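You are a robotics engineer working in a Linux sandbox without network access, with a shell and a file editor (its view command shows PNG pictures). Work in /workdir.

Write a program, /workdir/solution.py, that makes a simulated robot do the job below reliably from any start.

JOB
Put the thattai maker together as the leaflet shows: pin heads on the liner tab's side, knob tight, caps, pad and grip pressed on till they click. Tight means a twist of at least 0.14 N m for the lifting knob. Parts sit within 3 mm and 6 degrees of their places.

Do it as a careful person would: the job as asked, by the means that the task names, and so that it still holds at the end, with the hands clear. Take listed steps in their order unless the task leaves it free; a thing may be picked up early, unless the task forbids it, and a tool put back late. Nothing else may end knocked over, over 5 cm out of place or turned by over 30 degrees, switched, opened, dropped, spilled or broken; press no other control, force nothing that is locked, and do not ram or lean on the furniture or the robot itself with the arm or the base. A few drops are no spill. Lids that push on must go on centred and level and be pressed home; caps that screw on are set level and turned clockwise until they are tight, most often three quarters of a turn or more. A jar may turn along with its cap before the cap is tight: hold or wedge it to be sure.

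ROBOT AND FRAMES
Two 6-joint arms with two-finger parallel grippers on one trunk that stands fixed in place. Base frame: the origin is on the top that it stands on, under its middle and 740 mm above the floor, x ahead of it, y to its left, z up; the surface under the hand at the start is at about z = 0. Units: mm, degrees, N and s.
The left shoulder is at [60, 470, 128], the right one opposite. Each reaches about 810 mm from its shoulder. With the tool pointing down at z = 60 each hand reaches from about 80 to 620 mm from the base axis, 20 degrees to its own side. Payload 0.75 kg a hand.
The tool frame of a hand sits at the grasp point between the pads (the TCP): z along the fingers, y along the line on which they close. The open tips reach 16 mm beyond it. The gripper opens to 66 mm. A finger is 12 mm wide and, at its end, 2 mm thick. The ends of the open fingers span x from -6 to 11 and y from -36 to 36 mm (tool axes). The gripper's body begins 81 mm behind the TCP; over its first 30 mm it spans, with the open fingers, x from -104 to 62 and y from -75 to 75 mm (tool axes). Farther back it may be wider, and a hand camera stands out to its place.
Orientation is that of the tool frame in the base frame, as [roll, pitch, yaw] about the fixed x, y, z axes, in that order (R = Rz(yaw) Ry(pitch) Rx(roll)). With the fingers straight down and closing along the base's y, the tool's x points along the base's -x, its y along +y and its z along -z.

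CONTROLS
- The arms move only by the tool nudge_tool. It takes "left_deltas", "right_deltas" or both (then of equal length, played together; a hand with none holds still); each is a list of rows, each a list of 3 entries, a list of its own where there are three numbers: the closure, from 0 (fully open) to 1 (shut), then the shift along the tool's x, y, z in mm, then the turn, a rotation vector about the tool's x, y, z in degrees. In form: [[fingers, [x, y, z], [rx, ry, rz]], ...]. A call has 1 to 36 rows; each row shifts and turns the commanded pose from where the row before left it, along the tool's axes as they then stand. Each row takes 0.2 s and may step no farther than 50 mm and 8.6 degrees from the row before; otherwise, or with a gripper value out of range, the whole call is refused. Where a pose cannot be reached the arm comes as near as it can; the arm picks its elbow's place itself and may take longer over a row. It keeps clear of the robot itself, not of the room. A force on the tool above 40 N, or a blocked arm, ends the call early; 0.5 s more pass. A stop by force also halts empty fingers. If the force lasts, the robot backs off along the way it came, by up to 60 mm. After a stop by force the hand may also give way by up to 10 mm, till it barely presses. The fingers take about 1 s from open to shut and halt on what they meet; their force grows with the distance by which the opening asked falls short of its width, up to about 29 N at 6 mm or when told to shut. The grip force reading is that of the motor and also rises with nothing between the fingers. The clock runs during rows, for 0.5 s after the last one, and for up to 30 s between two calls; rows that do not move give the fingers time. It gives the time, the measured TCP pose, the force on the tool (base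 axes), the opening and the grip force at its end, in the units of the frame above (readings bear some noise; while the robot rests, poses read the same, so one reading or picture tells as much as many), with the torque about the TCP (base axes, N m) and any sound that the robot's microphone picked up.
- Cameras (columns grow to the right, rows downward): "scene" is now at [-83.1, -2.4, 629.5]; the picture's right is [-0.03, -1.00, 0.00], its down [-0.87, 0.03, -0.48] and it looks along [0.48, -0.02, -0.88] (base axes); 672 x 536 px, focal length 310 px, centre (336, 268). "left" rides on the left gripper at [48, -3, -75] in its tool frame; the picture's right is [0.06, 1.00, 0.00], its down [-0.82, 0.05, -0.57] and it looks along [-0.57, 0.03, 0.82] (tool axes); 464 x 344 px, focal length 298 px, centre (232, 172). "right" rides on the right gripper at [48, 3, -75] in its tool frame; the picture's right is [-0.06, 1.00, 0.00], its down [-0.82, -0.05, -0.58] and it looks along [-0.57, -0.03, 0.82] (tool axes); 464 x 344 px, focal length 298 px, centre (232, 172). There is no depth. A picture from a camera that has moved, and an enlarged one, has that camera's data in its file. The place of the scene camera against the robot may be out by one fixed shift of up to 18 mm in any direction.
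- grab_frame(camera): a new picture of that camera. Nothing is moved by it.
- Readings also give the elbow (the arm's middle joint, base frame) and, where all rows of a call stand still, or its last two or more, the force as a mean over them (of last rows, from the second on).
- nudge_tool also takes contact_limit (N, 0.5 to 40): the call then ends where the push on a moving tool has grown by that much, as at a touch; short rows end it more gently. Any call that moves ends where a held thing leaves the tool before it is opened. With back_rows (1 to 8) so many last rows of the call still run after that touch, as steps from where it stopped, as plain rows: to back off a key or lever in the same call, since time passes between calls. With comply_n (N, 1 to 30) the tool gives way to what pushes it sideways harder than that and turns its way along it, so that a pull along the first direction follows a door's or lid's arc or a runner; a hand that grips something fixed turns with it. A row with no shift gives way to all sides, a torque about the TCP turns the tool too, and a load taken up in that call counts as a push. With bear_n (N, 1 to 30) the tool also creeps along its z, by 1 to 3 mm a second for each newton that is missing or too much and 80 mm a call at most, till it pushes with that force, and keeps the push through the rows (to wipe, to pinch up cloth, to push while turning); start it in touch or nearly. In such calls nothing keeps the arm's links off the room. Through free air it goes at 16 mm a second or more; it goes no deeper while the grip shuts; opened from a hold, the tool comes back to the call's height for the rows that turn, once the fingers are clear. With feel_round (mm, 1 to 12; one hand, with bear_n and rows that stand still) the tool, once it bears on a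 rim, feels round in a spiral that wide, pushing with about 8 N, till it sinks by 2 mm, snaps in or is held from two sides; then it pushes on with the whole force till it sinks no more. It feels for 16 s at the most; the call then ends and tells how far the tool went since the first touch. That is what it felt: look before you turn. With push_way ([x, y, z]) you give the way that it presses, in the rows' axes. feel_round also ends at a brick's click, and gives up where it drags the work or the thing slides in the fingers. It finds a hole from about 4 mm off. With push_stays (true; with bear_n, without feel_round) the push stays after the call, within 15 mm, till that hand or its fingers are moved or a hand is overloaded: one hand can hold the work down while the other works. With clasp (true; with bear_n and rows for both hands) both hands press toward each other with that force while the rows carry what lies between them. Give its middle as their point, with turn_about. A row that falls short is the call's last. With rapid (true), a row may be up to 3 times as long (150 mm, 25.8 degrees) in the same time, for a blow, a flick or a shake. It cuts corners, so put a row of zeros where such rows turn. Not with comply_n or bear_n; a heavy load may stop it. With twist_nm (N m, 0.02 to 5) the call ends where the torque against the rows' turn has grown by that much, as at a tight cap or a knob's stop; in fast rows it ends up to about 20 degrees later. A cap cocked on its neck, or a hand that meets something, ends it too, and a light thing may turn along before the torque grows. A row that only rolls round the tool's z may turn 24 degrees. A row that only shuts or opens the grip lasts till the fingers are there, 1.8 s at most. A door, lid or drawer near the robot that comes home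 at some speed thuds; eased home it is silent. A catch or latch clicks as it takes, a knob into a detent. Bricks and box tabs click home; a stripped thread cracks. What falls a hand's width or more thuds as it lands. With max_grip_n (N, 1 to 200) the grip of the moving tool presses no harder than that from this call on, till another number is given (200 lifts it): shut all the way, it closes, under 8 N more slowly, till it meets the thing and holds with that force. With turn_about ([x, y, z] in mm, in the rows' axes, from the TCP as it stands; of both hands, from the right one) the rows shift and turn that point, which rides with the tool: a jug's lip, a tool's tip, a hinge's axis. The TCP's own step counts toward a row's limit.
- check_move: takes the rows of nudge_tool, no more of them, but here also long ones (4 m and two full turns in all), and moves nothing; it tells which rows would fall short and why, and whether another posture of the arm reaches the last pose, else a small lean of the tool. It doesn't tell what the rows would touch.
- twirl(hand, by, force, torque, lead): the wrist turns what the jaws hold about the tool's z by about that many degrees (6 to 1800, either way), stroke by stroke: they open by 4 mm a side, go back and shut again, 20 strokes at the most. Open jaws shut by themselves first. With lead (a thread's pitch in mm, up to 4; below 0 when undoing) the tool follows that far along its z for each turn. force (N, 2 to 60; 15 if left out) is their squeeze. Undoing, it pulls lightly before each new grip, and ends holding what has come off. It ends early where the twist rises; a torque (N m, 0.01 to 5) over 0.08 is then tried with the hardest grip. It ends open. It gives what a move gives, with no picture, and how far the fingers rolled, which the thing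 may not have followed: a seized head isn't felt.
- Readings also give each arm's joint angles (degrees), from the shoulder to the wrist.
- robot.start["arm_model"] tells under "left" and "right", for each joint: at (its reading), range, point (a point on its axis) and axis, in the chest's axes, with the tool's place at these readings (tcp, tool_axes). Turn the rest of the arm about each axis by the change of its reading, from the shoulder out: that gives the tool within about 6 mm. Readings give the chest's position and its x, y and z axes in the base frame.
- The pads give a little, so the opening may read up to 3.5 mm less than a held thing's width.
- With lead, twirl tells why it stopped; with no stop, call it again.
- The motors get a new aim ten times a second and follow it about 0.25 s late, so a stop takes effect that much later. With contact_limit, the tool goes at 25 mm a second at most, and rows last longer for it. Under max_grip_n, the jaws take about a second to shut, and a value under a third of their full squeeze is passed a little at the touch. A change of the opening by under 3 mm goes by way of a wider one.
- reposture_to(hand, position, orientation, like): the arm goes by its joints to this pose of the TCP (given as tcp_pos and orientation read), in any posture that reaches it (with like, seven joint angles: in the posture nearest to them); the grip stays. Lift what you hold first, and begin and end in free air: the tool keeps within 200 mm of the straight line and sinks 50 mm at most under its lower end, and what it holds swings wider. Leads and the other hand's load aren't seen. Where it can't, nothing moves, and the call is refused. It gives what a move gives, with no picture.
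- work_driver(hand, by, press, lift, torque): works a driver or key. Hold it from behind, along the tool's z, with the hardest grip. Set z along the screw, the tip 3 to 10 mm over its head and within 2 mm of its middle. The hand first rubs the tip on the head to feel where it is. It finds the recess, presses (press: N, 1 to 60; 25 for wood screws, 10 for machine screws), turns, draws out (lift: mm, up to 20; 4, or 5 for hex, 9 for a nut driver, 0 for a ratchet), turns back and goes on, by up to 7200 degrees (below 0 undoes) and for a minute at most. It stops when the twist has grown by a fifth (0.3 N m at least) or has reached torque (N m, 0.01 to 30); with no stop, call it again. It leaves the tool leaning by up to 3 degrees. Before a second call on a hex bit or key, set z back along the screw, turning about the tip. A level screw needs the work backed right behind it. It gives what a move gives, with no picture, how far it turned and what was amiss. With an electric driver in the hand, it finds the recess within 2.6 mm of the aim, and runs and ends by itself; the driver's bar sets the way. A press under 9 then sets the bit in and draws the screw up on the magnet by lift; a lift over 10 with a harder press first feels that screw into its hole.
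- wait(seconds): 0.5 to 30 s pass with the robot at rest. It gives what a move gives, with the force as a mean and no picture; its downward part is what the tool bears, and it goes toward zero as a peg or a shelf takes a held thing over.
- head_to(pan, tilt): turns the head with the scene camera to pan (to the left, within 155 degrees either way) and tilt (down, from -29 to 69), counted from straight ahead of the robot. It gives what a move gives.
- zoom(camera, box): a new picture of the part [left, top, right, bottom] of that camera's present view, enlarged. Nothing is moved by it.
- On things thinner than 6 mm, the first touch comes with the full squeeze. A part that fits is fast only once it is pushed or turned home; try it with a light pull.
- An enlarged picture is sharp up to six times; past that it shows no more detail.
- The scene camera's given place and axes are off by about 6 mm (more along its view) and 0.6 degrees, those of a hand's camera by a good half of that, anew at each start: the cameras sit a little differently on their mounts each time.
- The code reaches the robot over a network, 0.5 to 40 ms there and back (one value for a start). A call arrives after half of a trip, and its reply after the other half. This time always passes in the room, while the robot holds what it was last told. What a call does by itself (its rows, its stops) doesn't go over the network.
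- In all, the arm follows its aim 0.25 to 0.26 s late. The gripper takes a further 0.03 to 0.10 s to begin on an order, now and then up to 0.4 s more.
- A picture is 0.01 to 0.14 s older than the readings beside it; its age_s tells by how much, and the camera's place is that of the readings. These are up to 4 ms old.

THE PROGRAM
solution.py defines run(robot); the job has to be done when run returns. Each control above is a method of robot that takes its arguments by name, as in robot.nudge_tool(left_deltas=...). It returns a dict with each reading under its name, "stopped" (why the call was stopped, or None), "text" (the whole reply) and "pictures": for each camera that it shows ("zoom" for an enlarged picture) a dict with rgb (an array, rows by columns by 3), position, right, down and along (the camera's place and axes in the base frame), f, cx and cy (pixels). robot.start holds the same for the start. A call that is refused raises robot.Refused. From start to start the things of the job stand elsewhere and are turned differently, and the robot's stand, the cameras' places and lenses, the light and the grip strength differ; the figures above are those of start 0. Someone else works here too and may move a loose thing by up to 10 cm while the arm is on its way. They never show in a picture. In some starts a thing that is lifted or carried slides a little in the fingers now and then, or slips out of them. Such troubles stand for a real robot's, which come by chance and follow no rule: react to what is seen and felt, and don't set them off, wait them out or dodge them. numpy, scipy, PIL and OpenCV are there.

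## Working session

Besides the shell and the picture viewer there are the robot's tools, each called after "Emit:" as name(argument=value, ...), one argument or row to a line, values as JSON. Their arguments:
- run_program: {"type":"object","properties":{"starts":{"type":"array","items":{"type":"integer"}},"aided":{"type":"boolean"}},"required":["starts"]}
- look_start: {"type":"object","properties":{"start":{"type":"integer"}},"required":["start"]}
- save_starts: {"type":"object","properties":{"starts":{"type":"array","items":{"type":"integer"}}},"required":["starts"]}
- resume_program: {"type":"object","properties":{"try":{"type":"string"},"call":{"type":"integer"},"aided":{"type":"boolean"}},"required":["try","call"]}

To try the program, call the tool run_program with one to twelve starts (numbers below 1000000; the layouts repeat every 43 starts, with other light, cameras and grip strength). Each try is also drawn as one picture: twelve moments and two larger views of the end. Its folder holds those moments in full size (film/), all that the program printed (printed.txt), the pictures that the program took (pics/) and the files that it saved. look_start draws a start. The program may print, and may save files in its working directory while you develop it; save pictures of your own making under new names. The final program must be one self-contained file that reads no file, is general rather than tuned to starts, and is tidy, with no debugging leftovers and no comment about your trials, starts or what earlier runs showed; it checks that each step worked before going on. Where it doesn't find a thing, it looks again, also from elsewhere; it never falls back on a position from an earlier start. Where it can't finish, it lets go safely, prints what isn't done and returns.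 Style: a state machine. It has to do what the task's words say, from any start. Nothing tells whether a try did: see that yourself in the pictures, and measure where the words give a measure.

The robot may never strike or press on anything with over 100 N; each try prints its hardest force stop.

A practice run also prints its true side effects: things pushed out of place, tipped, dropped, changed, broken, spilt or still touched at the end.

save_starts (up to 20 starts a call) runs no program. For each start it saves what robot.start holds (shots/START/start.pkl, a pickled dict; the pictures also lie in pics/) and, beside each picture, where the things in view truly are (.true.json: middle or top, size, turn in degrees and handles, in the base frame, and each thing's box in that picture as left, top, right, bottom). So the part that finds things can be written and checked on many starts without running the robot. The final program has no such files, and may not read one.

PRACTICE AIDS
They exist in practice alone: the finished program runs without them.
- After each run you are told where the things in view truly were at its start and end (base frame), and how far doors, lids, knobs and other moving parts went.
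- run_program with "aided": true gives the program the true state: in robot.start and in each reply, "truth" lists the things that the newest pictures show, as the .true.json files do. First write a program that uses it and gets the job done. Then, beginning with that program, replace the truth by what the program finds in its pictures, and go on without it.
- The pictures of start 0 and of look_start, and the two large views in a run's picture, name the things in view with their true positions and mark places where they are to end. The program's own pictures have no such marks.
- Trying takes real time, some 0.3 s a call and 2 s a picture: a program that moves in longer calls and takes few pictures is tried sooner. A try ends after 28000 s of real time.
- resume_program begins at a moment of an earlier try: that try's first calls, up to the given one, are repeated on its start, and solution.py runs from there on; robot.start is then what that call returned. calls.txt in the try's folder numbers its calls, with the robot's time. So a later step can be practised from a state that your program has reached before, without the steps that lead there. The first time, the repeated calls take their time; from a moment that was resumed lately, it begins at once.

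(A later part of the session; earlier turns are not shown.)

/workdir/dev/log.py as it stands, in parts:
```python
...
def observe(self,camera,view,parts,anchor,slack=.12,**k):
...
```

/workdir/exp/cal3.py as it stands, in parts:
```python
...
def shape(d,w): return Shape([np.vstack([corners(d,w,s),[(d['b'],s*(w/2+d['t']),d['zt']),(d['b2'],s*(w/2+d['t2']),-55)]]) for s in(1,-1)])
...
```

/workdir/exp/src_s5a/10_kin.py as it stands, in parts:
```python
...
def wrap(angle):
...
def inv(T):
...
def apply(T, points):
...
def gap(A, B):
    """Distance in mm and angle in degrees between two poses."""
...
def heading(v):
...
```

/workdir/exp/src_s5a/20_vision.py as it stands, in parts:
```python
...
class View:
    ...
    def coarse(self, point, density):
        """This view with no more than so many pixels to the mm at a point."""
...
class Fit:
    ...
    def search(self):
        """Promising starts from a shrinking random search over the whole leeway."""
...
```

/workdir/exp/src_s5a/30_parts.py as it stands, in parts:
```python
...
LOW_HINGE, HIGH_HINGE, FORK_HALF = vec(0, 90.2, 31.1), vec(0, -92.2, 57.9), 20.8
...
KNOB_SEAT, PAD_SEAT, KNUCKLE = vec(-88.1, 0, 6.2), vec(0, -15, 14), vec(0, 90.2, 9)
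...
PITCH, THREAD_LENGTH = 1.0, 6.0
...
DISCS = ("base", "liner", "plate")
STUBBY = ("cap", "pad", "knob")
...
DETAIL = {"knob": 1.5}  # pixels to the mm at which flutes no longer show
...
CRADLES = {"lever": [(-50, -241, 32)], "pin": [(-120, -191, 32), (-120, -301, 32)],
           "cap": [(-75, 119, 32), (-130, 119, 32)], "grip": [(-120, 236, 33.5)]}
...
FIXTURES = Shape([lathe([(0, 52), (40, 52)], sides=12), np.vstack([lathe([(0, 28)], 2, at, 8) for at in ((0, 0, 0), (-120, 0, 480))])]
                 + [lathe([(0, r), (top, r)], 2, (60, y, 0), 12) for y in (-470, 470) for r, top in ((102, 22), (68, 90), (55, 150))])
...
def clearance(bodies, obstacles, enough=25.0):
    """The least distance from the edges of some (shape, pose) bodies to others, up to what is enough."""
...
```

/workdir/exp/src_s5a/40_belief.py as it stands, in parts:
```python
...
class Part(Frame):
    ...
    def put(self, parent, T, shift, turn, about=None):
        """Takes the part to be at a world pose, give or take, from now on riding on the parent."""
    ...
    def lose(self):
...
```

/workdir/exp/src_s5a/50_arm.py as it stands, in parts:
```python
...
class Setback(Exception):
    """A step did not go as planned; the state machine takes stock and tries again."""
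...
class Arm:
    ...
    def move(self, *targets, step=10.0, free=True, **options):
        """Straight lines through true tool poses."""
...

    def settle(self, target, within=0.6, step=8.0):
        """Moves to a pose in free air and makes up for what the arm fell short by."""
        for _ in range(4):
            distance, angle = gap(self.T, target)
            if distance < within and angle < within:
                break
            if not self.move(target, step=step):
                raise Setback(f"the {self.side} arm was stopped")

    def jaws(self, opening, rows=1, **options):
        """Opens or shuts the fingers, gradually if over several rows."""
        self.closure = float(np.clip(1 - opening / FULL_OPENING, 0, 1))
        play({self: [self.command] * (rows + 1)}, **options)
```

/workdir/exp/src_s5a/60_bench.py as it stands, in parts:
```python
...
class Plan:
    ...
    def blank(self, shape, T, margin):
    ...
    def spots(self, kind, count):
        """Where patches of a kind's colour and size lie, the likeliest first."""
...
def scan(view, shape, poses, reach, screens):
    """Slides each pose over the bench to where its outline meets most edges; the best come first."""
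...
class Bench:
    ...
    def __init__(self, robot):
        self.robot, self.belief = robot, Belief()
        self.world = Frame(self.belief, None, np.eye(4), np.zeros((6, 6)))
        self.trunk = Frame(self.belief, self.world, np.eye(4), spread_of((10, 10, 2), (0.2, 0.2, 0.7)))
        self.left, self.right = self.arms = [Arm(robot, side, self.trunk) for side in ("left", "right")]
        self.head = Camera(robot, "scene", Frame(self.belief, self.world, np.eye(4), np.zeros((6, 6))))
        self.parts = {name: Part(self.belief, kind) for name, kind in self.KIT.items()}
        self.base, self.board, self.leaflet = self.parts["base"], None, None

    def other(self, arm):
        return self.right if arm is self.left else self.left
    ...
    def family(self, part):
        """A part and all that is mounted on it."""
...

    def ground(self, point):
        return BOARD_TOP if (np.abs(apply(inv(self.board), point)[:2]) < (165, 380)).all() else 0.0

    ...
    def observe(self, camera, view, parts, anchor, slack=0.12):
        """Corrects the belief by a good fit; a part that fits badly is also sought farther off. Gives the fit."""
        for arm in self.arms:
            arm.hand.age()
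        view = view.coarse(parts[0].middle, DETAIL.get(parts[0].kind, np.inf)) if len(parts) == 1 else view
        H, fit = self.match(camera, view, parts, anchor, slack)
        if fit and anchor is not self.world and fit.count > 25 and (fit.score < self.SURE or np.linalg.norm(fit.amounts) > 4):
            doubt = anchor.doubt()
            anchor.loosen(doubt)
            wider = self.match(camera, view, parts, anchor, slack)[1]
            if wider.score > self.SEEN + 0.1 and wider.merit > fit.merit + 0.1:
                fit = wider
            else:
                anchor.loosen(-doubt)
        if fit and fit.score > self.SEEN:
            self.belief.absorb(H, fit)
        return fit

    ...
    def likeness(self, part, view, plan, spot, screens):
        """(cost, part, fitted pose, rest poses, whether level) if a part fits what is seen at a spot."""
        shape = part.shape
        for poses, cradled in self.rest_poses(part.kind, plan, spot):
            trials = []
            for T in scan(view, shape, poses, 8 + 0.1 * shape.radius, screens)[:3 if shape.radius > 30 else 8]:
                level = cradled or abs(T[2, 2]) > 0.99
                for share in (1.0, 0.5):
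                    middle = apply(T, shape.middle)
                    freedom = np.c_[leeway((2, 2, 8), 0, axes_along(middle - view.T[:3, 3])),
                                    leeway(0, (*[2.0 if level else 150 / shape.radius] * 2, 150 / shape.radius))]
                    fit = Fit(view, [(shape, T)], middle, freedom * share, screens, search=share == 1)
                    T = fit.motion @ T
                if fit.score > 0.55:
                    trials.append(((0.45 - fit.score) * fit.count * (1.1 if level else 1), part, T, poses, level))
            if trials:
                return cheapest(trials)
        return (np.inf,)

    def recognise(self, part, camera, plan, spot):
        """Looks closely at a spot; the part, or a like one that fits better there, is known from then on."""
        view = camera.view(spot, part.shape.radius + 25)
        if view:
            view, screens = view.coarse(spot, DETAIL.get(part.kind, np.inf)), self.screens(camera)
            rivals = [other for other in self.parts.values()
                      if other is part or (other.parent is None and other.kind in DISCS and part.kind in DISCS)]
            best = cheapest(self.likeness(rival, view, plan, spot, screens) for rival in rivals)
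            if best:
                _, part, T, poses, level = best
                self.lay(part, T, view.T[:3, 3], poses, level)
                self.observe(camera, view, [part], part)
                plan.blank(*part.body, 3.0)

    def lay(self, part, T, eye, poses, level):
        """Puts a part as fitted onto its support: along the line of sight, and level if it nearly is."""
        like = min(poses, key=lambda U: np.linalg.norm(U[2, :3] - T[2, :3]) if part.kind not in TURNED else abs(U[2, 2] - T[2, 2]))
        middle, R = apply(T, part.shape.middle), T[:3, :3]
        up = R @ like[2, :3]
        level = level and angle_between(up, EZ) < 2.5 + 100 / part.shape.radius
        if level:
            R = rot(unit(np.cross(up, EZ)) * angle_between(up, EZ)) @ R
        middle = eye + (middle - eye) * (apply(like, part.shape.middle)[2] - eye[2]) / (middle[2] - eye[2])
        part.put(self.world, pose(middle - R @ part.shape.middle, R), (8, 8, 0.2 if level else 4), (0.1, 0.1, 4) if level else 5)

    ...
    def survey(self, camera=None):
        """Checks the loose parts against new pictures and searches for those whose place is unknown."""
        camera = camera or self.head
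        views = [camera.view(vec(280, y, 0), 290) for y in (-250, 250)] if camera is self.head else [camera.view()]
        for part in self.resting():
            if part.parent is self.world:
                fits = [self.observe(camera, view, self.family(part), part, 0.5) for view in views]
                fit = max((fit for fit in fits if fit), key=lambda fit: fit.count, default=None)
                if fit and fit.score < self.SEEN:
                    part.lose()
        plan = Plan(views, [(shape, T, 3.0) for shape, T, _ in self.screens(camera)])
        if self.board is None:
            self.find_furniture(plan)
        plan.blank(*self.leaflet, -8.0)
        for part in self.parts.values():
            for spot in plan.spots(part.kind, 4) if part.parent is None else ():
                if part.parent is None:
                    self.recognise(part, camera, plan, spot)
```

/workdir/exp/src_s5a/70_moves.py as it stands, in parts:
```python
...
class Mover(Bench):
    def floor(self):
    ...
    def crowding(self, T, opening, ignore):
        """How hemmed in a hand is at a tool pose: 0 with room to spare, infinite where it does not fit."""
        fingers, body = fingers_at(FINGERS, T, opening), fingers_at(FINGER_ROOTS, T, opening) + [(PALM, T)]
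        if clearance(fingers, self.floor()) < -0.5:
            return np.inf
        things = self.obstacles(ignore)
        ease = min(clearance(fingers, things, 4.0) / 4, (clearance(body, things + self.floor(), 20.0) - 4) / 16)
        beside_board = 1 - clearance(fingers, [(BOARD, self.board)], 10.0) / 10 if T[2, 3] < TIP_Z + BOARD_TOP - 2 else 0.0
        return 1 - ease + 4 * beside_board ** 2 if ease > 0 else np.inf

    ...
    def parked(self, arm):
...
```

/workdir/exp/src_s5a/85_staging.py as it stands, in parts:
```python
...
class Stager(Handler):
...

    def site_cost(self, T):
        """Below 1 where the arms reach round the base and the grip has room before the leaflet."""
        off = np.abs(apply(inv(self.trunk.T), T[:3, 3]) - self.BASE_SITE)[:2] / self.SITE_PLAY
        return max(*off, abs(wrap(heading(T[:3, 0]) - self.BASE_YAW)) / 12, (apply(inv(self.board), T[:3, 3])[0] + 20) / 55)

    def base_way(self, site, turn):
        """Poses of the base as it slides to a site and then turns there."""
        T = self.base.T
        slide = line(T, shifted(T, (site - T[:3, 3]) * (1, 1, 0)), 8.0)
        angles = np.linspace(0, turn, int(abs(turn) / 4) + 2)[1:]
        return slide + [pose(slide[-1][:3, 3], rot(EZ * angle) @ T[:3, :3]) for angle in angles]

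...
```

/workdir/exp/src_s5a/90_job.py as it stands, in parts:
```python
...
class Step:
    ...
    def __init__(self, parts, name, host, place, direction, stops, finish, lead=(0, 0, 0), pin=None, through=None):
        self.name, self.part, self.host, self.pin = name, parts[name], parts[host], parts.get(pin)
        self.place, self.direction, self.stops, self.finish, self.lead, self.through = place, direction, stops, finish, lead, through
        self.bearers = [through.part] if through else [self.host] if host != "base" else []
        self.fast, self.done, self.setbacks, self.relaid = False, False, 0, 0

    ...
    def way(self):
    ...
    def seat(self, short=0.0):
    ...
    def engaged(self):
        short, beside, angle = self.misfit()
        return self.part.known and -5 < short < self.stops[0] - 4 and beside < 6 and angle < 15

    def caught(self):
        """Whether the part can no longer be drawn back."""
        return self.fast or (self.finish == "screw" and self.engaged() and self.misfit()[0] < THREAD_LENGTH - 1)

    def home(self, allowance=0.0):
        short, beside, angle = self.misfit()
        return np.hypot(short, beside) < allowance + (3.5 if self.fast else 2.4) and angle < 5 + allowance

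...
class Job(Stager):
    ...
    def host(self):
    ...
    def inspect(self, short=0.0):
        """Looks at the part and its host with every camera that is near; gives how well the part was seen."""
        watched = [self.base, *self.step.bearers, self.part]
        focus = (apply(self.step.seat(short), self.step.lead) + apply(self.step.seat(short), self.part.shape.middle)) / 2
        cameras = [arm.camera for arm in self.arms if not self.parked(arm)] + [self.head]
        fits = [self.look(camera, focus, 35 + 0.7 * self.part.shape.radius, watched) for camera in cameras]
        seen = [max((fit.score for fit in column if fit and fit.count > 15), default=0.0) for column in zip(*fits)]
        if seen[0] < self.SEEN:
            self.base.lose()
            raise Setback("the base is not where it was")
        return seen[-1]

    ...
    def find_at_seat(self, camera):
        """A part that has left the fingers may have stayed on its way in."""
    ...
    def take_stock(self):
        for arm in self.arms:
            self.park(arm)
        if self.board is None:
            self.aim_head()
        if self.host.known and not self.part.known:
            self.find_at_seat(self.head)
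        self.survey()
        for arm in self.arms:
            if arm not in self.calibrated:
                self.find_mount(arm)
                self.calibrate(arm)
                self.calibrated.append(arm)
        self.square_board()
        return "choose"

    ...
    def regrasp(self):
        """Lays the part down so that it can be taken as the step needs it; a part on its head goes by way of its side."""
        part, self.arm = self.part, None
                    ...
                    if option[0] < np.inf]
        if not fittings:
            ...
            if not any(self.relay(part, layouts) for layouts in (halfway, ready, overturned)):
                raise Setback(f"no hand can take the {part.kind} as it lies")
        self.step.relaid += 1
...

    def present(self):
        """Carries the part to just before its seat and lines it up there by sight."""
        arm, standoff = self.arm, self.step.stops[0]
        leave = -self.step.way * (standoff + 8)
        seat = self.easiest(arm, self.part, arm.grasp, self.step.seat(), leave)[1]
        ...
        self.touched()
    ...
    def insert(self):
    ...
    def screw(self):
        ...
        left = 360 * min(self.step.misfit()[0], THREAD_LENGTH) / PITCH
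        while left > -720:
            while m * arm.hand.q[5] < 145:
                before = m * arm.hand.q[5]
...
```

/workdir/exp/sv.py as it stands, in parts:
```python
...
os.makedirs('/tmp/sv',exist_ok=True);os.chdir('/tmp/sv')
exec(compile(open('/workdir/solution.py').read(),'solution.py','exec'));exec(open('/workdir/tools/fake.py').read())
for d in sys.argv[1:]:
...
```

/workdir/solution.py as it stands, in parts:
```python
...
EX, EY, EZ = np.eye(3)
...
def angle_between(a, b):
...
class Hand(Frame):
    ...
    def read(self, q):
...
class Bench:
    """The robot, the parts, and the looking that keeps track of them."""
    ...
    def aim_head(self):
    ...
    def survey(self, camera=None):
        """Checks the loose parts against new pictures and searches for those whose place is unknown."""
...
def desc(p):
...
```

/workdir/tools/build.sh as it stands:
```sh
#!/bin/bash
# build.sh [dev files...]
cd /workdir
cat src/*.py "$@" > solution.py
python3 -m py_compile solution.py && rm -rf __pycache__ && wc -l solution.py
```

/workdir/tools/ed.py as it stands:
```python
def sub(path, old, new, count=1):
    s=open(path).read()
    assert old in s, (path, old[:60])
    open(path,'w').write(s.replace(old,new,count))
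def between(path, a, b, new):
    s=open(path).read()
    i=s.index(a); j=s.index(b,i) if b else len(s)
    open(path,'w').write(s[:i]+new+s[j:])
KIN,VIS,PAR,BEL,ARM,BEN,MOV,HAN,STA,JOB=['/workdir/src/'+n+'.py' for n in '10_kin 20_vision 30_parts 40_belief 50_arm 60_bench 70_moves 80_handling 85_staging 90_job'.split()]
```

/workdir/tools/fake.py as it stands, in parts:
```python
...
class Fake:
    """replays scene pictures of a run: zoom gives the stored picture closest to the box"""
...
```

View /workdir/pics/m.png

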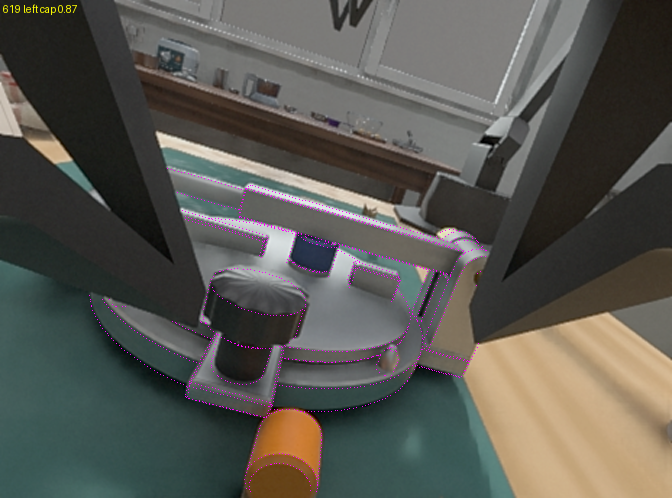

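```bash
cd /workdir && python3 - <<'E'
import glob,re,numpy as np
R=[];C=[]
for d in sorted(glob.glob('runs/02[78]_start*')):
    if d[-3:] in('142','202','141'): continue
    for l in open(d+'/log.txt'):
        k=re.search(r'===== (\w+) (.*)',l)
        if k: state,step=k[1],k[2]
        m=re.search(r'^\[(\d+).*mv (\w) (\d+) (C?) *\[.*?\] err \[(.*?)\]',l)
        if m and 'STOP' not in l: (C if m[4] else R).append((round(float(np.linalg.norm(np.array(m[5].split(),float))),1),d[-3:],m[1],state,step))
for X in R,C:
    X.sort();print(len(X),np.percentile([r[0] for r in X],[50,90,99]),X[-14:])
E
grep -h "obs scene \(knob\|pad\|cap\)" runs/02[678]*/log.txt | awk '{n=substr($1,2)+0; if(n<24) print $5,$6}' | sort | awk '{a[$1]=a[$1]" "$2} END{for(k in a) print k,substr(a[k],1,90)}'
```

```text
3390 [1.4 2.7 5.3] [(6.6, '147', '639', 'present', 'grip'), (6.7, '134', '645', 'present', 'grip'), (6.7, '197', '921', 'release', 'grip'), (7.4, '135', '153', 'release', 'plate'), (7.5, '137', '613', 'present', 'grip'), (7.6, '176', '104', 'present', 'plate'), (8.0, '146', '629', 'present', 'grip'), (8.5, '176', '704', 'present', 'grip'), (9.9, '185', '627', 'present', 'grip'), (10.2, '162', '624', 'present', 'grip'), (14.0, '143', '808', 'fetch', 'liner'), (16.1, '176', '623', 'fetch', 'high cap'), (16.6, '176', '622', 'fetch', 'high cap'), (16.8, '176', '621', 'fetch', 'high cap')]
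799 [1.2   2.3   6.604] [(4.3, '191', '128', 'insert', 'plate'), (4.4, '207', '137', 'insert', 'plate'), (5.1, '132', '599', 'insert', 'lever'), (5.1, '186', '48', 'place_base', 'liner'), (5.6, '135', '191', 'insert', 'low pin'), (6.6, '210', '238', 'insert', 'low pin'), (6.8, '132', '603', 'insert', 'lever'), (8.4, '132', '121', 'place_base', 'liner'), (9.1, '140', '51', 'place_base', 'liner'), (9.6, '146', '49', 'place_base', 'liner'), (10.6, '176', '49', 'place_base', 'liner'), (11.5, '191', '51', 'place_base', 'liner'), (11.5, '207', '58', 'place_base', 'liner'), (12.7, '198', '120', 'place_base', 'liner')]
cap  0.64 0.68 0.68 0.69 0.70 0.70 0.70 0.70 0.70 0.70 0.70 0.71 0.71 0.72 0.72 0.72 0.72 0.73
pad  0.70 0.78 0.80 0.80 0.82 0.82 0.82 0.82 0.83 0.83 0.83 0.84 0.84 0.84 0.85 0.85 0.86 0.86
knob  0.58 0.60 0.60 0.67 0.71 0.75 0.76 0.77 0.77 0.78 0.78 0.79 0.79 0.79 0.80 0.80 0.80 0.81
```

```bash
cd /workdir && grep -h "^\[62[2-9] .*mv\|^\[63[0-4] .*mv" runs/027_start162/log.txt | cut -c1-170; grep -h "^\[62[5-9] .*mv" runs/028_start185/log.txt | cut -c1-170;  grep -h "^\[\(10[3-5]\|69[5-9]\|70[0-6]\) .*\(mv\|INS\)" runs/028_start176/log.txt | cut -c1-170
```

```text
[622 1207s]    mv l 8  [197.9 229.   85.8] err [ 0.46  0.92 -0.52] dq [-0.1  -0.04  0.15 -0.12 -0.09 -0.06] w 20.9 
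[624 1219s]    mv l 47  [426.1  15.   73.4] err [ -0.12   0.51 -10.17] dq [ 0.05  1.36 -0.65 -0.21  0.41  0.37] w 20.9 
[626 1227s]    mv r 18  [ 375.5 -104.6  107.6] err [0.25 1.03 0.39] dq [ 0.17  0.01 -0.12 -0.23 -0.2   0.29] w 65.5 
[632 1231s]    mv l 2  [419.   13.   77.9] err [-0.19 -1.75  2.04] dq [ 0.25  0.48 -1.32 -0.35  0.76  0.45] w 20.9 
[633 1233s]    mv l 1  [418.8  13.2  78.3] err [-0.39 -1.55  2.44] dq [ 0.25  0.36 -1.17 -0.35  0.72  0.45] w 20.9 
[634 1235s]    mv l 1  [419.7  14.9  76.4] err [0.51 0.15 0.54] dq [ 0.07 -0.01 -0.09 -0.35  0.03  0.34] w 20.9 
[625 1144s]    mv l 8  [163.5 209.8  87.2] err [-0.27 -0.09  1.18] dq [-0.05 -0.12 -0.12  0.17  0.22 -0.01] w 20.7 
[627 1154s]    mv l 40  [433.8 -15.1  74.3] err [-0.9  -0.86 -9.83] dq [-0.    1.13 -0.44  0.39  0.15 -0.17] w 20.7 
[629 1162s]    mv r 15  [ 386.2 -138.4  106.3] err [-0.71 -0.16 -2.82] dq [ 0.06  0.27  0.11 -0.07 -0.04  0.46] w 65.5 
[104 239s]    mv l 48  [315.7   4.7 108.4] err [ 1.15 -4.03  6.33] dq [ 0.17 -0.23 -0.59 -0.5  -0.41  0.22] w 9.7 
[696 1304s]    mv l 39  [428.7  13.4  80.9] err [ 0.11 -2.28 -2.63] dq [ 0.08  0.97 -1.33  0.14  0.68 -0.01] w 21.1 
[698 1312s]    mv r 18  [381.4 -97.2 101.2] err [2.1  0.12 0.03] dq [-0.07  0.19 -0.33 -0.28 -0.06  0.42] w 65.6 
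[703 1312s] INS grip (62,) seen 0.93 [74.4  1.1  3.6] inhand [3.4 0.4 6.5] [ 0.3 -0.2 -1.5]
[704 1316s]    mv l 4  [416.3  14.8  75.7] err [-0.49  0.05 -8.48] dq [ 0.08  0.71  0.22 -0.12 -0.33  0.21] w 21.1 
[705 1318s]    mv l 3  [417.4  13.3  82. ] err [ 0.51 -1.45 -1.98] dq [ 0.06  0.39 -0.32 -0.02 -0.16 -0.03] w 21.1 
[706 1320s]    mv l 1  [416.2  14.8  82.1] err [-0.69  0.05 -1.98] dq [ 0.05  0.1   0.16  0.02 -0.07 -0.02] w 21.1 
```

```bash
cd /workdir && cat > /tmp/e4.py <<'E'
import sys;sys.path.insert(0,'/workdir/tools')
from ed import *
# 1 wide search
sub(BEN,'''        """Corrects the belief by a good fit; a part that fits badly is also sought farther off. Gives the fit."""''',
'''        """Corrects the belief by a good fit, and gives the fit. A part that fits badly is also sought farther off,
        but not one of the stacked discs from close by, where their rims look alike."""''')
sub(BEN,'''        if fit and anchor is not self.world and fit.count > 25 and''','''        stays = anchor is self.world or (camera is not self.head and anchor.kind in DISCS and anchor in self.family(self.base))
        if fit and not stays and fit.count > 25 and''')
sub(JOB,"cameras = [arm.camera for arm in self.arms if not self.parked(arm)] + [self.head]","cameras = [self.head] + [arm.camera for arm in self.arms if not self.parked(arm)]")
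# 2 self-healing
sub(JOB,'''        if self.host.known and not self.part.known:
            self.find_at_seat(self.head)
''','''        for step in self.steps:
            if step.done:
                step.part.put(step.host, step.seat(), 0.8, 1.0)
        if self.host.known and not self.part.known:
            self.find_at_seat(self.head)
''')
# 3 recover
between(JOB,'    def caught(self):','    def home(','''    def caught(self):
        """Whether the part can no longer be drawn back."""
        return self.fast or (self.threaded and self.engaged())

''')
sub(JOB,"self.fast, self.done, self.setbacks, self.relaid = False, False, 0, 0","self.threaded, self.fast, self.done, self.setbacks, self.relaid = False, False, False, 0, 0")
sub(JOB,"return self.part.known and -5 < short < self.stops[0] - 4 and beside < 6 and angle < 15","return self.part.known and -8 < short < self.stops[0] - 2 and beside < 12 and angle < 20")
sub(JOB,'''/ PITCH
        while left > -720:''','''/ PITCH
        self.step.threaded = True
        while left > -720:''')
sub(JOB,'''        arm, standoff = self.arm, self.step.stops[0]
''','''        arm, standoff, self.step.threaded = self.arm, self.step.stops[0], False
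''')
# 4 phantoms
between(BEN,'    def recognise(','    def lay(','''    def recognise(self, part, camera, plan, spots):
        """Looks closely at some spots; the part, or a like one that fits better, is known from then on at the best of them."""
        rivals = [other for other in self.parts.values() if other is part or (other.parent is None and {other.kind, part.kind} <= set(DISCS))]
        screens, sightings = self.screens(camera), []
        for spot in spots:
            view = camera.view(spot, part.shape.radius + 25)
            if view:
                view = view.coarse(spot, DETAIL.get(part.kind, np.inf))
                sightings += [(*self.likeness(rival, view, plan, spot, screens), view) for rival in rivals]
        for _, part, T, poses, level, view in sorted((s for s in sightings if s[0] < np.inf), key=lambda s: s[0]):
            self.lay(part, T, view.T[:3, 3], poses, level)
            doubts = sum(np.linalg.norm(part.middle - place) < 8 for place in self.decoys) if camera is self.head else 0
            if doubts < 2 and clearance([part.body], [(FIXTURES, self.trunk.T)]) > -4:
                self.observe(camera, view, [part], part)
                return plan.blank(*part.body, 3.0)
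            part.lose()

''')
sub(BEN,'''            for spot in plan.spots(part.kind, 4) if part.parent is None else ():
                if part.parent is None:
                    self.recognise(part, camera, plan, spot)''','''            spots = plan.spots(part.kind, 4) if part.parent is None else []
            for some in [spots] if part.kind in STUBBY else [[spot] for spot in spots]:
                if part.parent is None:
                    self.recognise(part, camera, plan, some)''')
sub(BEN,'''self.parts["base"], None, None
''','''self.parts["base"], None, None
        self.decoys = []
''')
sub(BEN,'''    def ground(self, point):''','''    def disbelieve(self, part):
        """Gives up a part's place; where that has happened twice, the head's camera is no longer trusted."""
        self.decoys.append(part.middle)
        part.lose()

    def ground(self, point):''')
sub(HAN,'''            part.lose()
            raise Setback(f"the {part.kind} is not where it was")''','''            self.disbelieve(part)
            raise Setback(f"the {part.kind} is not where it was")''')
sub(JOB,'''                raise Setback(f"no hand can take''','''                self.disbelieve(part)
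                raise Setback(f"no hand can take''')
# 5 crowding
between(STA,'    def site_cost(','    def base_way(','''    def site_cost(self, T):
        """Below 1 where the arms reach round the base, the grip has room before the leaflet and the knob leaves the caps free."""
        off, on_board = np.abs(apply(inv(self.trunk.T), T[:3, 3]) - self.BASE_SITE)[:2] / self.SITE_PLAY, inv(self.board) @ T
        from_caps = np.linalg.norm((apply(on_board, LOW_HINGE - KNUCKLE + KNOB_SEAT) - CRADLES["cap"])[:, :2], axis=1).min()
        return max(*off, abs(wrap(heading(T[:3, 0]) - self.BASE_YAW)) / 12, (on_board[0, 3] + 20) / 55, (80 - from_caps) / 35)

''')
sub(MOV,'''        ease = min(clearance(fingers, things, 4.0) / 4, (clearance(body, things + self.floor(), 20.0) - 4) / 16)''',
'''        ease = min(clearance(fingers, things, 10.0) / 10, (clearance(body, things + self.floor(), 24.0) - 4) / 20)''')
sub(MOV,"return 1 - ease + 4 * beside_board","return 1.6 * (1 - ease) ** 2 + 4 * beside_board")
# 6 settle
between(ARM,'    def settle(','    def jaws(','''    def settle(self, target, within=0.6, step=8.0):
        """Moves to a pose in free air and makes up for what the arm fell short by; it backs off if something is in the way."""
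        start = self.T
        for attempt in range(4):
            distance, angle = gap(self.T, target)
            if distance < within and angle < within:
                break
            leads = self.leads.copy()
            arrived = self.move(target, step=step)
            if not arrived or gap(self.T, target)[0] > (max(7, 0.8 * distance) if attempt else 13):
                self.leads = leads if arrived else self.leads
                self.move(start, step=step)
                raise Setback(f"the {self.side} arm was held up")

''')
E
python3 /tmp/e4.py && tools/build.sh dev/log.py dev/job.py && cat exp/sv.py | cut -c1-250 | head -30
```

```text
2198 solution.py
exec(open('/workdir/exp/hdr.py').read())
os.makedirs('/tmp/sv',exist_ok=True);os.chdir('/tmp/sv')
exec(compile(open('/workdir/solution.py').read(),'solution.py','exec'));exec(open('/workdir/tools/fake.py').read())
for d in sys.argv[1:]:
    b=Bench(Fake('/workdir/runs/'+d,1,22));b.aim_head();b.survey();B=b.board.copy();b.square_board()
    print(d,[n for n,p in b.parts.items() if not p.known],B[:2,3],b.board[:2,3],desc(b.base),desc(b.parts['knob']))
os.system("grep knob log.txt | grep obs | cut -c1-40")
```

```bash
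cd /workdir && python3 exp/sv.py 028_start198 028_start202 2>&1 | tail -5 | cut -c1-250; seq 0 42 | xargs -P2 -n1 python3 exp/dry.py | sort -n | sed 's/ cpu[0-9]*//; s/ [0-9]*s / /; s/slid/s/; s/ laid/l/' | tr '\n' ';'
```

```text
[0 0s]    obs scene knob 0.56 n53 [-1.25
[0 0s]    obs scene knob 0.81 n25 [-0.25
028_start198 [] [353.98   1.64] [356.49  -7.3 ] [376.4  -7.   49. ] yaw -90.8 tilt 0.0 [286.9 359.7  24.5] tilt 52 hd -108
028_start202 [] [361.79 -27.06] [363.28 -29.61] [432.5 -11.8  49. ] yaw -169.9 tilt 0.0 [147.6 250.5  14. ] tilt 0 hd -91
0 s1l0 OK;1 s1l1 OK;2 s0l2 OK;3 s2l1 OK;4 s1l1 OK;5 s1l0 OK;6 s2l0 OK;7 s0l3 OK;8 s1l1 OK;9 s2l1 OK;10 s1l1 OK;11 s1l0 OK;12 s1l1 OK;13 s0l0 OK;14 s1l0 OK;15 s1l0 OK;16 s1l0 OK;17 s1l0 OK;18 s1l0 OK;19 s1l0 OK;20 s1l0 OK;21 s0l1 OK;22 s1l0 OK;23 s0l2 OK;24 s1l0 OK;25 s1l2 OK;26 s2l1 OK;27 s0l0 OK;28 s1l0 OK;29 s1l2 OK;30 s3l2 OK;31 s1l0 OK;32 s1l1 OK;33 s0l0 OK;34 s0l1 OK;35 s1l3 OK;36 s1l0 OK;37 s0l0 OK;38 s2l1 OK;39 s1l0 OK;40 s1l0 OK;41 s0l1 OK;42 s1l0 OK;
```

```bash
cd /workdir && for d in runs/02[3678]_start*; do s=${d##*start}; grep -m1 SURVEY $d/log.txt | sed 's/.*missing \(\[[^]]*\]\).*pad .*tilt \([0-9]*\) hd.*knob .*tilt \([0-9]*\) .*/\1 p\2 k\3/' | grep -v '^\[\] p0 k0$' | sed "s/^/$s(L$((s%43))) /"; done | tr '\n' ';'; cat tools/fake.py | cut -c1-200 | head -30
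```

```text
1(L1) [] p44 k0;2(L2) [] p180 k0;29(L29) ['plate'] p0 k89;7(L7) [] p88 k0;15(L15) [] p43 k0;50(L7) [] p89 k0;72(L29) [] p0 k89;9(L9) [] p46 k0;137(L8) ['knob'] p0 k0;141(L12) ['knob'] p0 k0;143(L14) [] p19 k59;197(L25) [] p180 k0;198(L26) [] p0 k76;207(L35) [] p180 k0;210(L38) [] p0 k59;import json
class Fake:
    """replays scene pictures of a run: zoom gives the stored picture closest to the box"""
    Refused=Exception
    def __init__(s,d,lo=1,hi=10**6):
        s.P=[]
        def load(f):
            j=json.load(open(f));j['rgb']=np.array(Image.open(f[:-4]+'png').convert('RGB'));j['n']=int(f.split('/')[-1].split('_')[0]);return j
        s.start=pickle.load(open('/workdir/shots/22/start.pkl','rb'))
        for c in('scene','left','right'): s.start['pictures'][c]=load(f'{d}/pics/000_{c}.json')
        for side,m in(('right',1),('left',-1)):
            s.start[side+'_tcp_pos']=[330,-15-435*m,250];s.start[side+'_orientation']=Rotation.from_matrix(hand_axes(20*m)).as_euler('xyz',degrees=True)
        for f in sorted(glob.glob(d+'/pics/*.json')):
            if 'true' in f: continue
            n=int(f.split('/')[-1].split('_')[0])
            if lo<=n<=hi and json.load(open(f))['position'][2]>550: s.P.append(load(f))
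        s.f=s.start['pictures']['scene']['f']
    def head_to(s,**k): pass
    def grab_frame(s,camera): return dict(pictures=dict(scene=s.P[0]))
    def zoom(s,camera,box):
        def b(p): k=s.f/p['f'];return np.array([336-p['cx']*k,268-p['cy']*k,336+(672-p['cx'])*k,268+(536-p['cy'])*k])
        p=min(s.P,key=lambda p:np.abs(b(p)-box).sum());s.last=p['n']
        return dict(pictures=dict(zoom=p))
```

```bash
cd /workdir; sed -i 's/(1.1 if level else 1)/(1.35 if level else 1)/' src/60_bench.py && tools/build.sh dev/log.py dev/job.py && sed -i "s/B\[:2,3\],b.board\[:2,3\],desc(b.base),/desc(b.parts['pad']),/; /^os.system/d" exp/sv.py && (python3 exp/sv.py 027_start143 028_start210 023_start1 026_start15 & python3 exp/sv.py 026_start9 026_start50 026_start72 023_start29 023_start7; wait) 2>&1 | cut -c1-160
```

```text
2198 solution.py
027_start143 ['knob'] [106.2 174.2   7. ] tilt 19 hd -127 [ 0.  0. 14.] tilt 0 hd 0
028_start210 ['knob'] [232.5 179.3  18.8] tilt 1 hd -135 [ 0.  0. 14.] tilt 0 hd 0
023_start1 [] [176.4 330.3  13. ] tilt 44 hd 175 [502.6  80.1  26. ] tilt 0 hd 174
026_start15 [] [168.8 230.9  13.2] tilt 43 hd -178 [329.2 145.2  26. ] tilt 0 hd -165
026_start9 [] [169.8 191.   13.2] tilt 46 hd 169 [227.   63.3  26. ] tilt 0 hd -169
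026_start50 [] [139.  327.9  11.4] tilt 89 hd -179 [ 95.  250.9  14. ] tilt 0 hd -134
026_start72 [] [ 93.  263.5   7. ] tilt 0 hd -35 [143.1 359.8  13.4] tilt 90 hd -47
023_start29 ['pad'] [0. 0. 7.] tilt 0 hd 0 [141.3 362.4  13.8] tilt 91 hd -46
023_start7 ['pad', 'knob'] [0. 0. 7.] tilt 0 hd 0 [ 0.  0. 14.] tilt 0 hd 0
```

```bash
cd /workdir && cat > exp/sv2.py <<'E'
exec(open('/workdir/exp/hdr.py').read())
os.makedirs('/tmp/sv',exist_ok=True);os.chdir('/tmp/sv')
exec(compile(open('/workdir/solution.py').read(),'solution.py','exec'));exec(open('/workdir/tools/fake.py').read())
_l=Bench.likeness
def lk(s,part,view,plan,spot,screens):
    r=_l(s,part,view,plan,spot,screens)
    if part.kind in('knob','pad'): print('  ',part.kind,spot.round(),'pic',s.robot.last,round(float(r[0]),1),len(r)>1 and (round(angle_between(r[2][:3,2],EZ)),r[4]))
    return r
Bench.likeness=lk
for d in sys.argv[1:]:
    b=Bench(Fake('/workdir/runs/'+d,1,26));b.aim_head();b.survey()
    print(d,[n for n,p in b.parts.items() if not p.known],desc(b.parts['pad']),desc(b.parts['knob']))
E
(python3 exp/sv2.py 027_start143 > /tmp/a & python3 exp/sv2.py 028_start210 023_start7; wait; cat /tmp/a) 2>&1 | cut -c1-160; grep -h SURVEY runs/027_start143/log.txt runs/028_start210/log.txt | cut -c1-50 | sed -n '1,2p;7,9p'
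```

```text
   pad [248. 186.  22.] pic 25 -39.2 (1, np.False_)
   knob [278.  72.  22.] pic 26 -6.0 (60, np.False_)
   knob [156. 426.  22.] pic 17 inf False
   knob [160. 502.  22.] pic 17 inf False
   knob [164. 448.  22.] pic 17 inf False
028_start210 [] [232.2 179.2  19.3] tilt 0 hd 160 [269.1  68.4  24.7] tilt 59 hd -173
   pad [124. 328.  22.] pic 24 -38.0 (88, np.False_)
   knob [ 82. 258.  22.] pic 25 -31.6 (0, np.True_)
   knob [ 578. -376.   22.] pic 10 inf False
   knob [ 612. -390.   22.] pic 10 inf False
   knob [ 594. -358.   22.] pic 10 inf False
023_start7 [] [125.3 337.4  11. ] tilt 88 hd -178 [ 81.3 259.9  14. ] tilt 0 hd -150
   pad [112. 176.  22.] pic 24 -48.6 (0, np.False_)
   knob [286. 120.  22.] pic 26 -6.1 (61, np.False_)
   knob [ 600. -388.   22.] pic 13 inf False
   knob [156. 430.  22.] pic 18 inf False
   knob [250. 572.  22.] pic 15 inf False
027_start143 [] [104.9 172.6   7.8] tilt 0 hd -20 [276.  118.   24.5] tilt 60 hd -158
[19 20s] SURVEY missing [] leaflet True [509.  68.
[55 157s] SURVEY missing [] leaflet True [509.  68
[800 1518s] SURVEY missing [] leaflet True [509.  
[812 1546s] SURVEY missing [] leaflet True [509.  
[815 1546s] SURVEY missing [] leaflet True [509.  
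```

```bash
cd /workdir && cat > /tmp/e5.py <<'E'
import sys;sys.path.insert(0,'/workdir/tools')
from ed import *
sub(BEN,'''            for T in scan(view, shape, poses, 8 + 0.1 * shape.radius, screens)[:3 if shape.radius > 30 else 8]:
''','''            ranked = scan(view, shape, poses, 16 if part.kind in STUBBY and not cradled else 8 + 0.1 * shape.radius, screens)
            for T in ranked[:7] + [U for U in ranked[7:] if abs(U[2, 2]) > 0.99] if part.kind in STUBBY else ranked[:3]:
''')
E
python3 /tmp/e5.py; tools/build.sh dev/log.py dev/job.py; (python3 exp/sv2.py 027_start143 026_start9 026_start72 028_start198 > /tmp/a & python3 exp/sv2.py 028_start210 023_start1 026_start15 028_start197; wait; cat /tmp/a) 2>&1 | grep -v inf | cut -c1-130
```

```text
2199 solution.py
   pad [248. 186.  22.] pic 25 -54.8 (0, np.True_)
   knob [278.  72.  22.] pic 26 -24.1 (1, np.True_)
028_start210 [] [232.3 179.3  19. ] tilt 0 hd -173 [254.6  66.5  26. ] tilt 0 hd -178
   pad [172. 322.  22.] pic 19 -48.0 (44, np.False_)
   knob [514.  78.  22.] pic 20 -27.6 (0, np.True_)
023_start1 [] [176.4 330.3  13.1] tilt 44 hd 175 [502.6  80.1  26. ] tilt 0 hd 173
   pad [164. 230.  22.] pic 20 -48.2 (43, np.False_)
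   knob [338. 150.  22.] pic 21 -28.5 (0, np.True_)
026_start15 [] [168.8 230.9  13.2] tilt 43 hd -178 [329.2 145.2  26. ] tilt 0 hd -165
   pad [176. 456.  22.] pic 21 -63.0 (180, np.True_)
   knob [290. 336.  22.] pic 23 -31.1 (1, np.True_)
028_start197 [] [181.8 467.2   7. ] tilt 180 hd -124 [284.4 330.6  26. ] tilt 0 hd -145
   pad [112. 176.  22.] pic 24 -67.8 (0, np.True_)
   knob [286. 120.  22.] pic 26 -29.9 (1, np.True_)
027_start143 [] [105.1 172.8   7. ] tilt 0 hd 3 [261.9 112.5  26. ] tilt 0 hd -152
   pad [166. 186.  22.] pic 19 -40.1 (46, np.False_)
   knob [234.  64.  22.] pic 20 -26.0 (0, np.True_)
026_start9 [] [169.8 190.9  13.2] tilt 46 hd 169 [227.   63.3  26. ] tilt 0 hd -164
   pad [ 90. 258.  22.] pic 18 -73.4 (0, np.True_)
   knob [146. 354.  22.] pic 19 -22.2 (90, np.False_)
026_start72 [] [ 93.  263.5   7. ] tilt 0 hd -33 [143.  360.   13.2] tilt 90 hd -47
   pad [240.  12.  22.] pic 21 -64.1 (1, np.True_)
   knob [290. 368.  22.] pic 23 -24.2 (1, np.True_)
   knob [26. 58. 22.] pic 26 -7.1 (92, np.False_)
028_start198 [] [242.4   7.   19. ] tilt 0 hd -20 [282.6 351.7  26. ] tilt 0 hd -153
```

```bash
cd /workdir && python3 exp/dry.py 26 && cp -r src exp/src_s5b
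```

```text
26 1069s cpu15 slid2 laid1 OK
```

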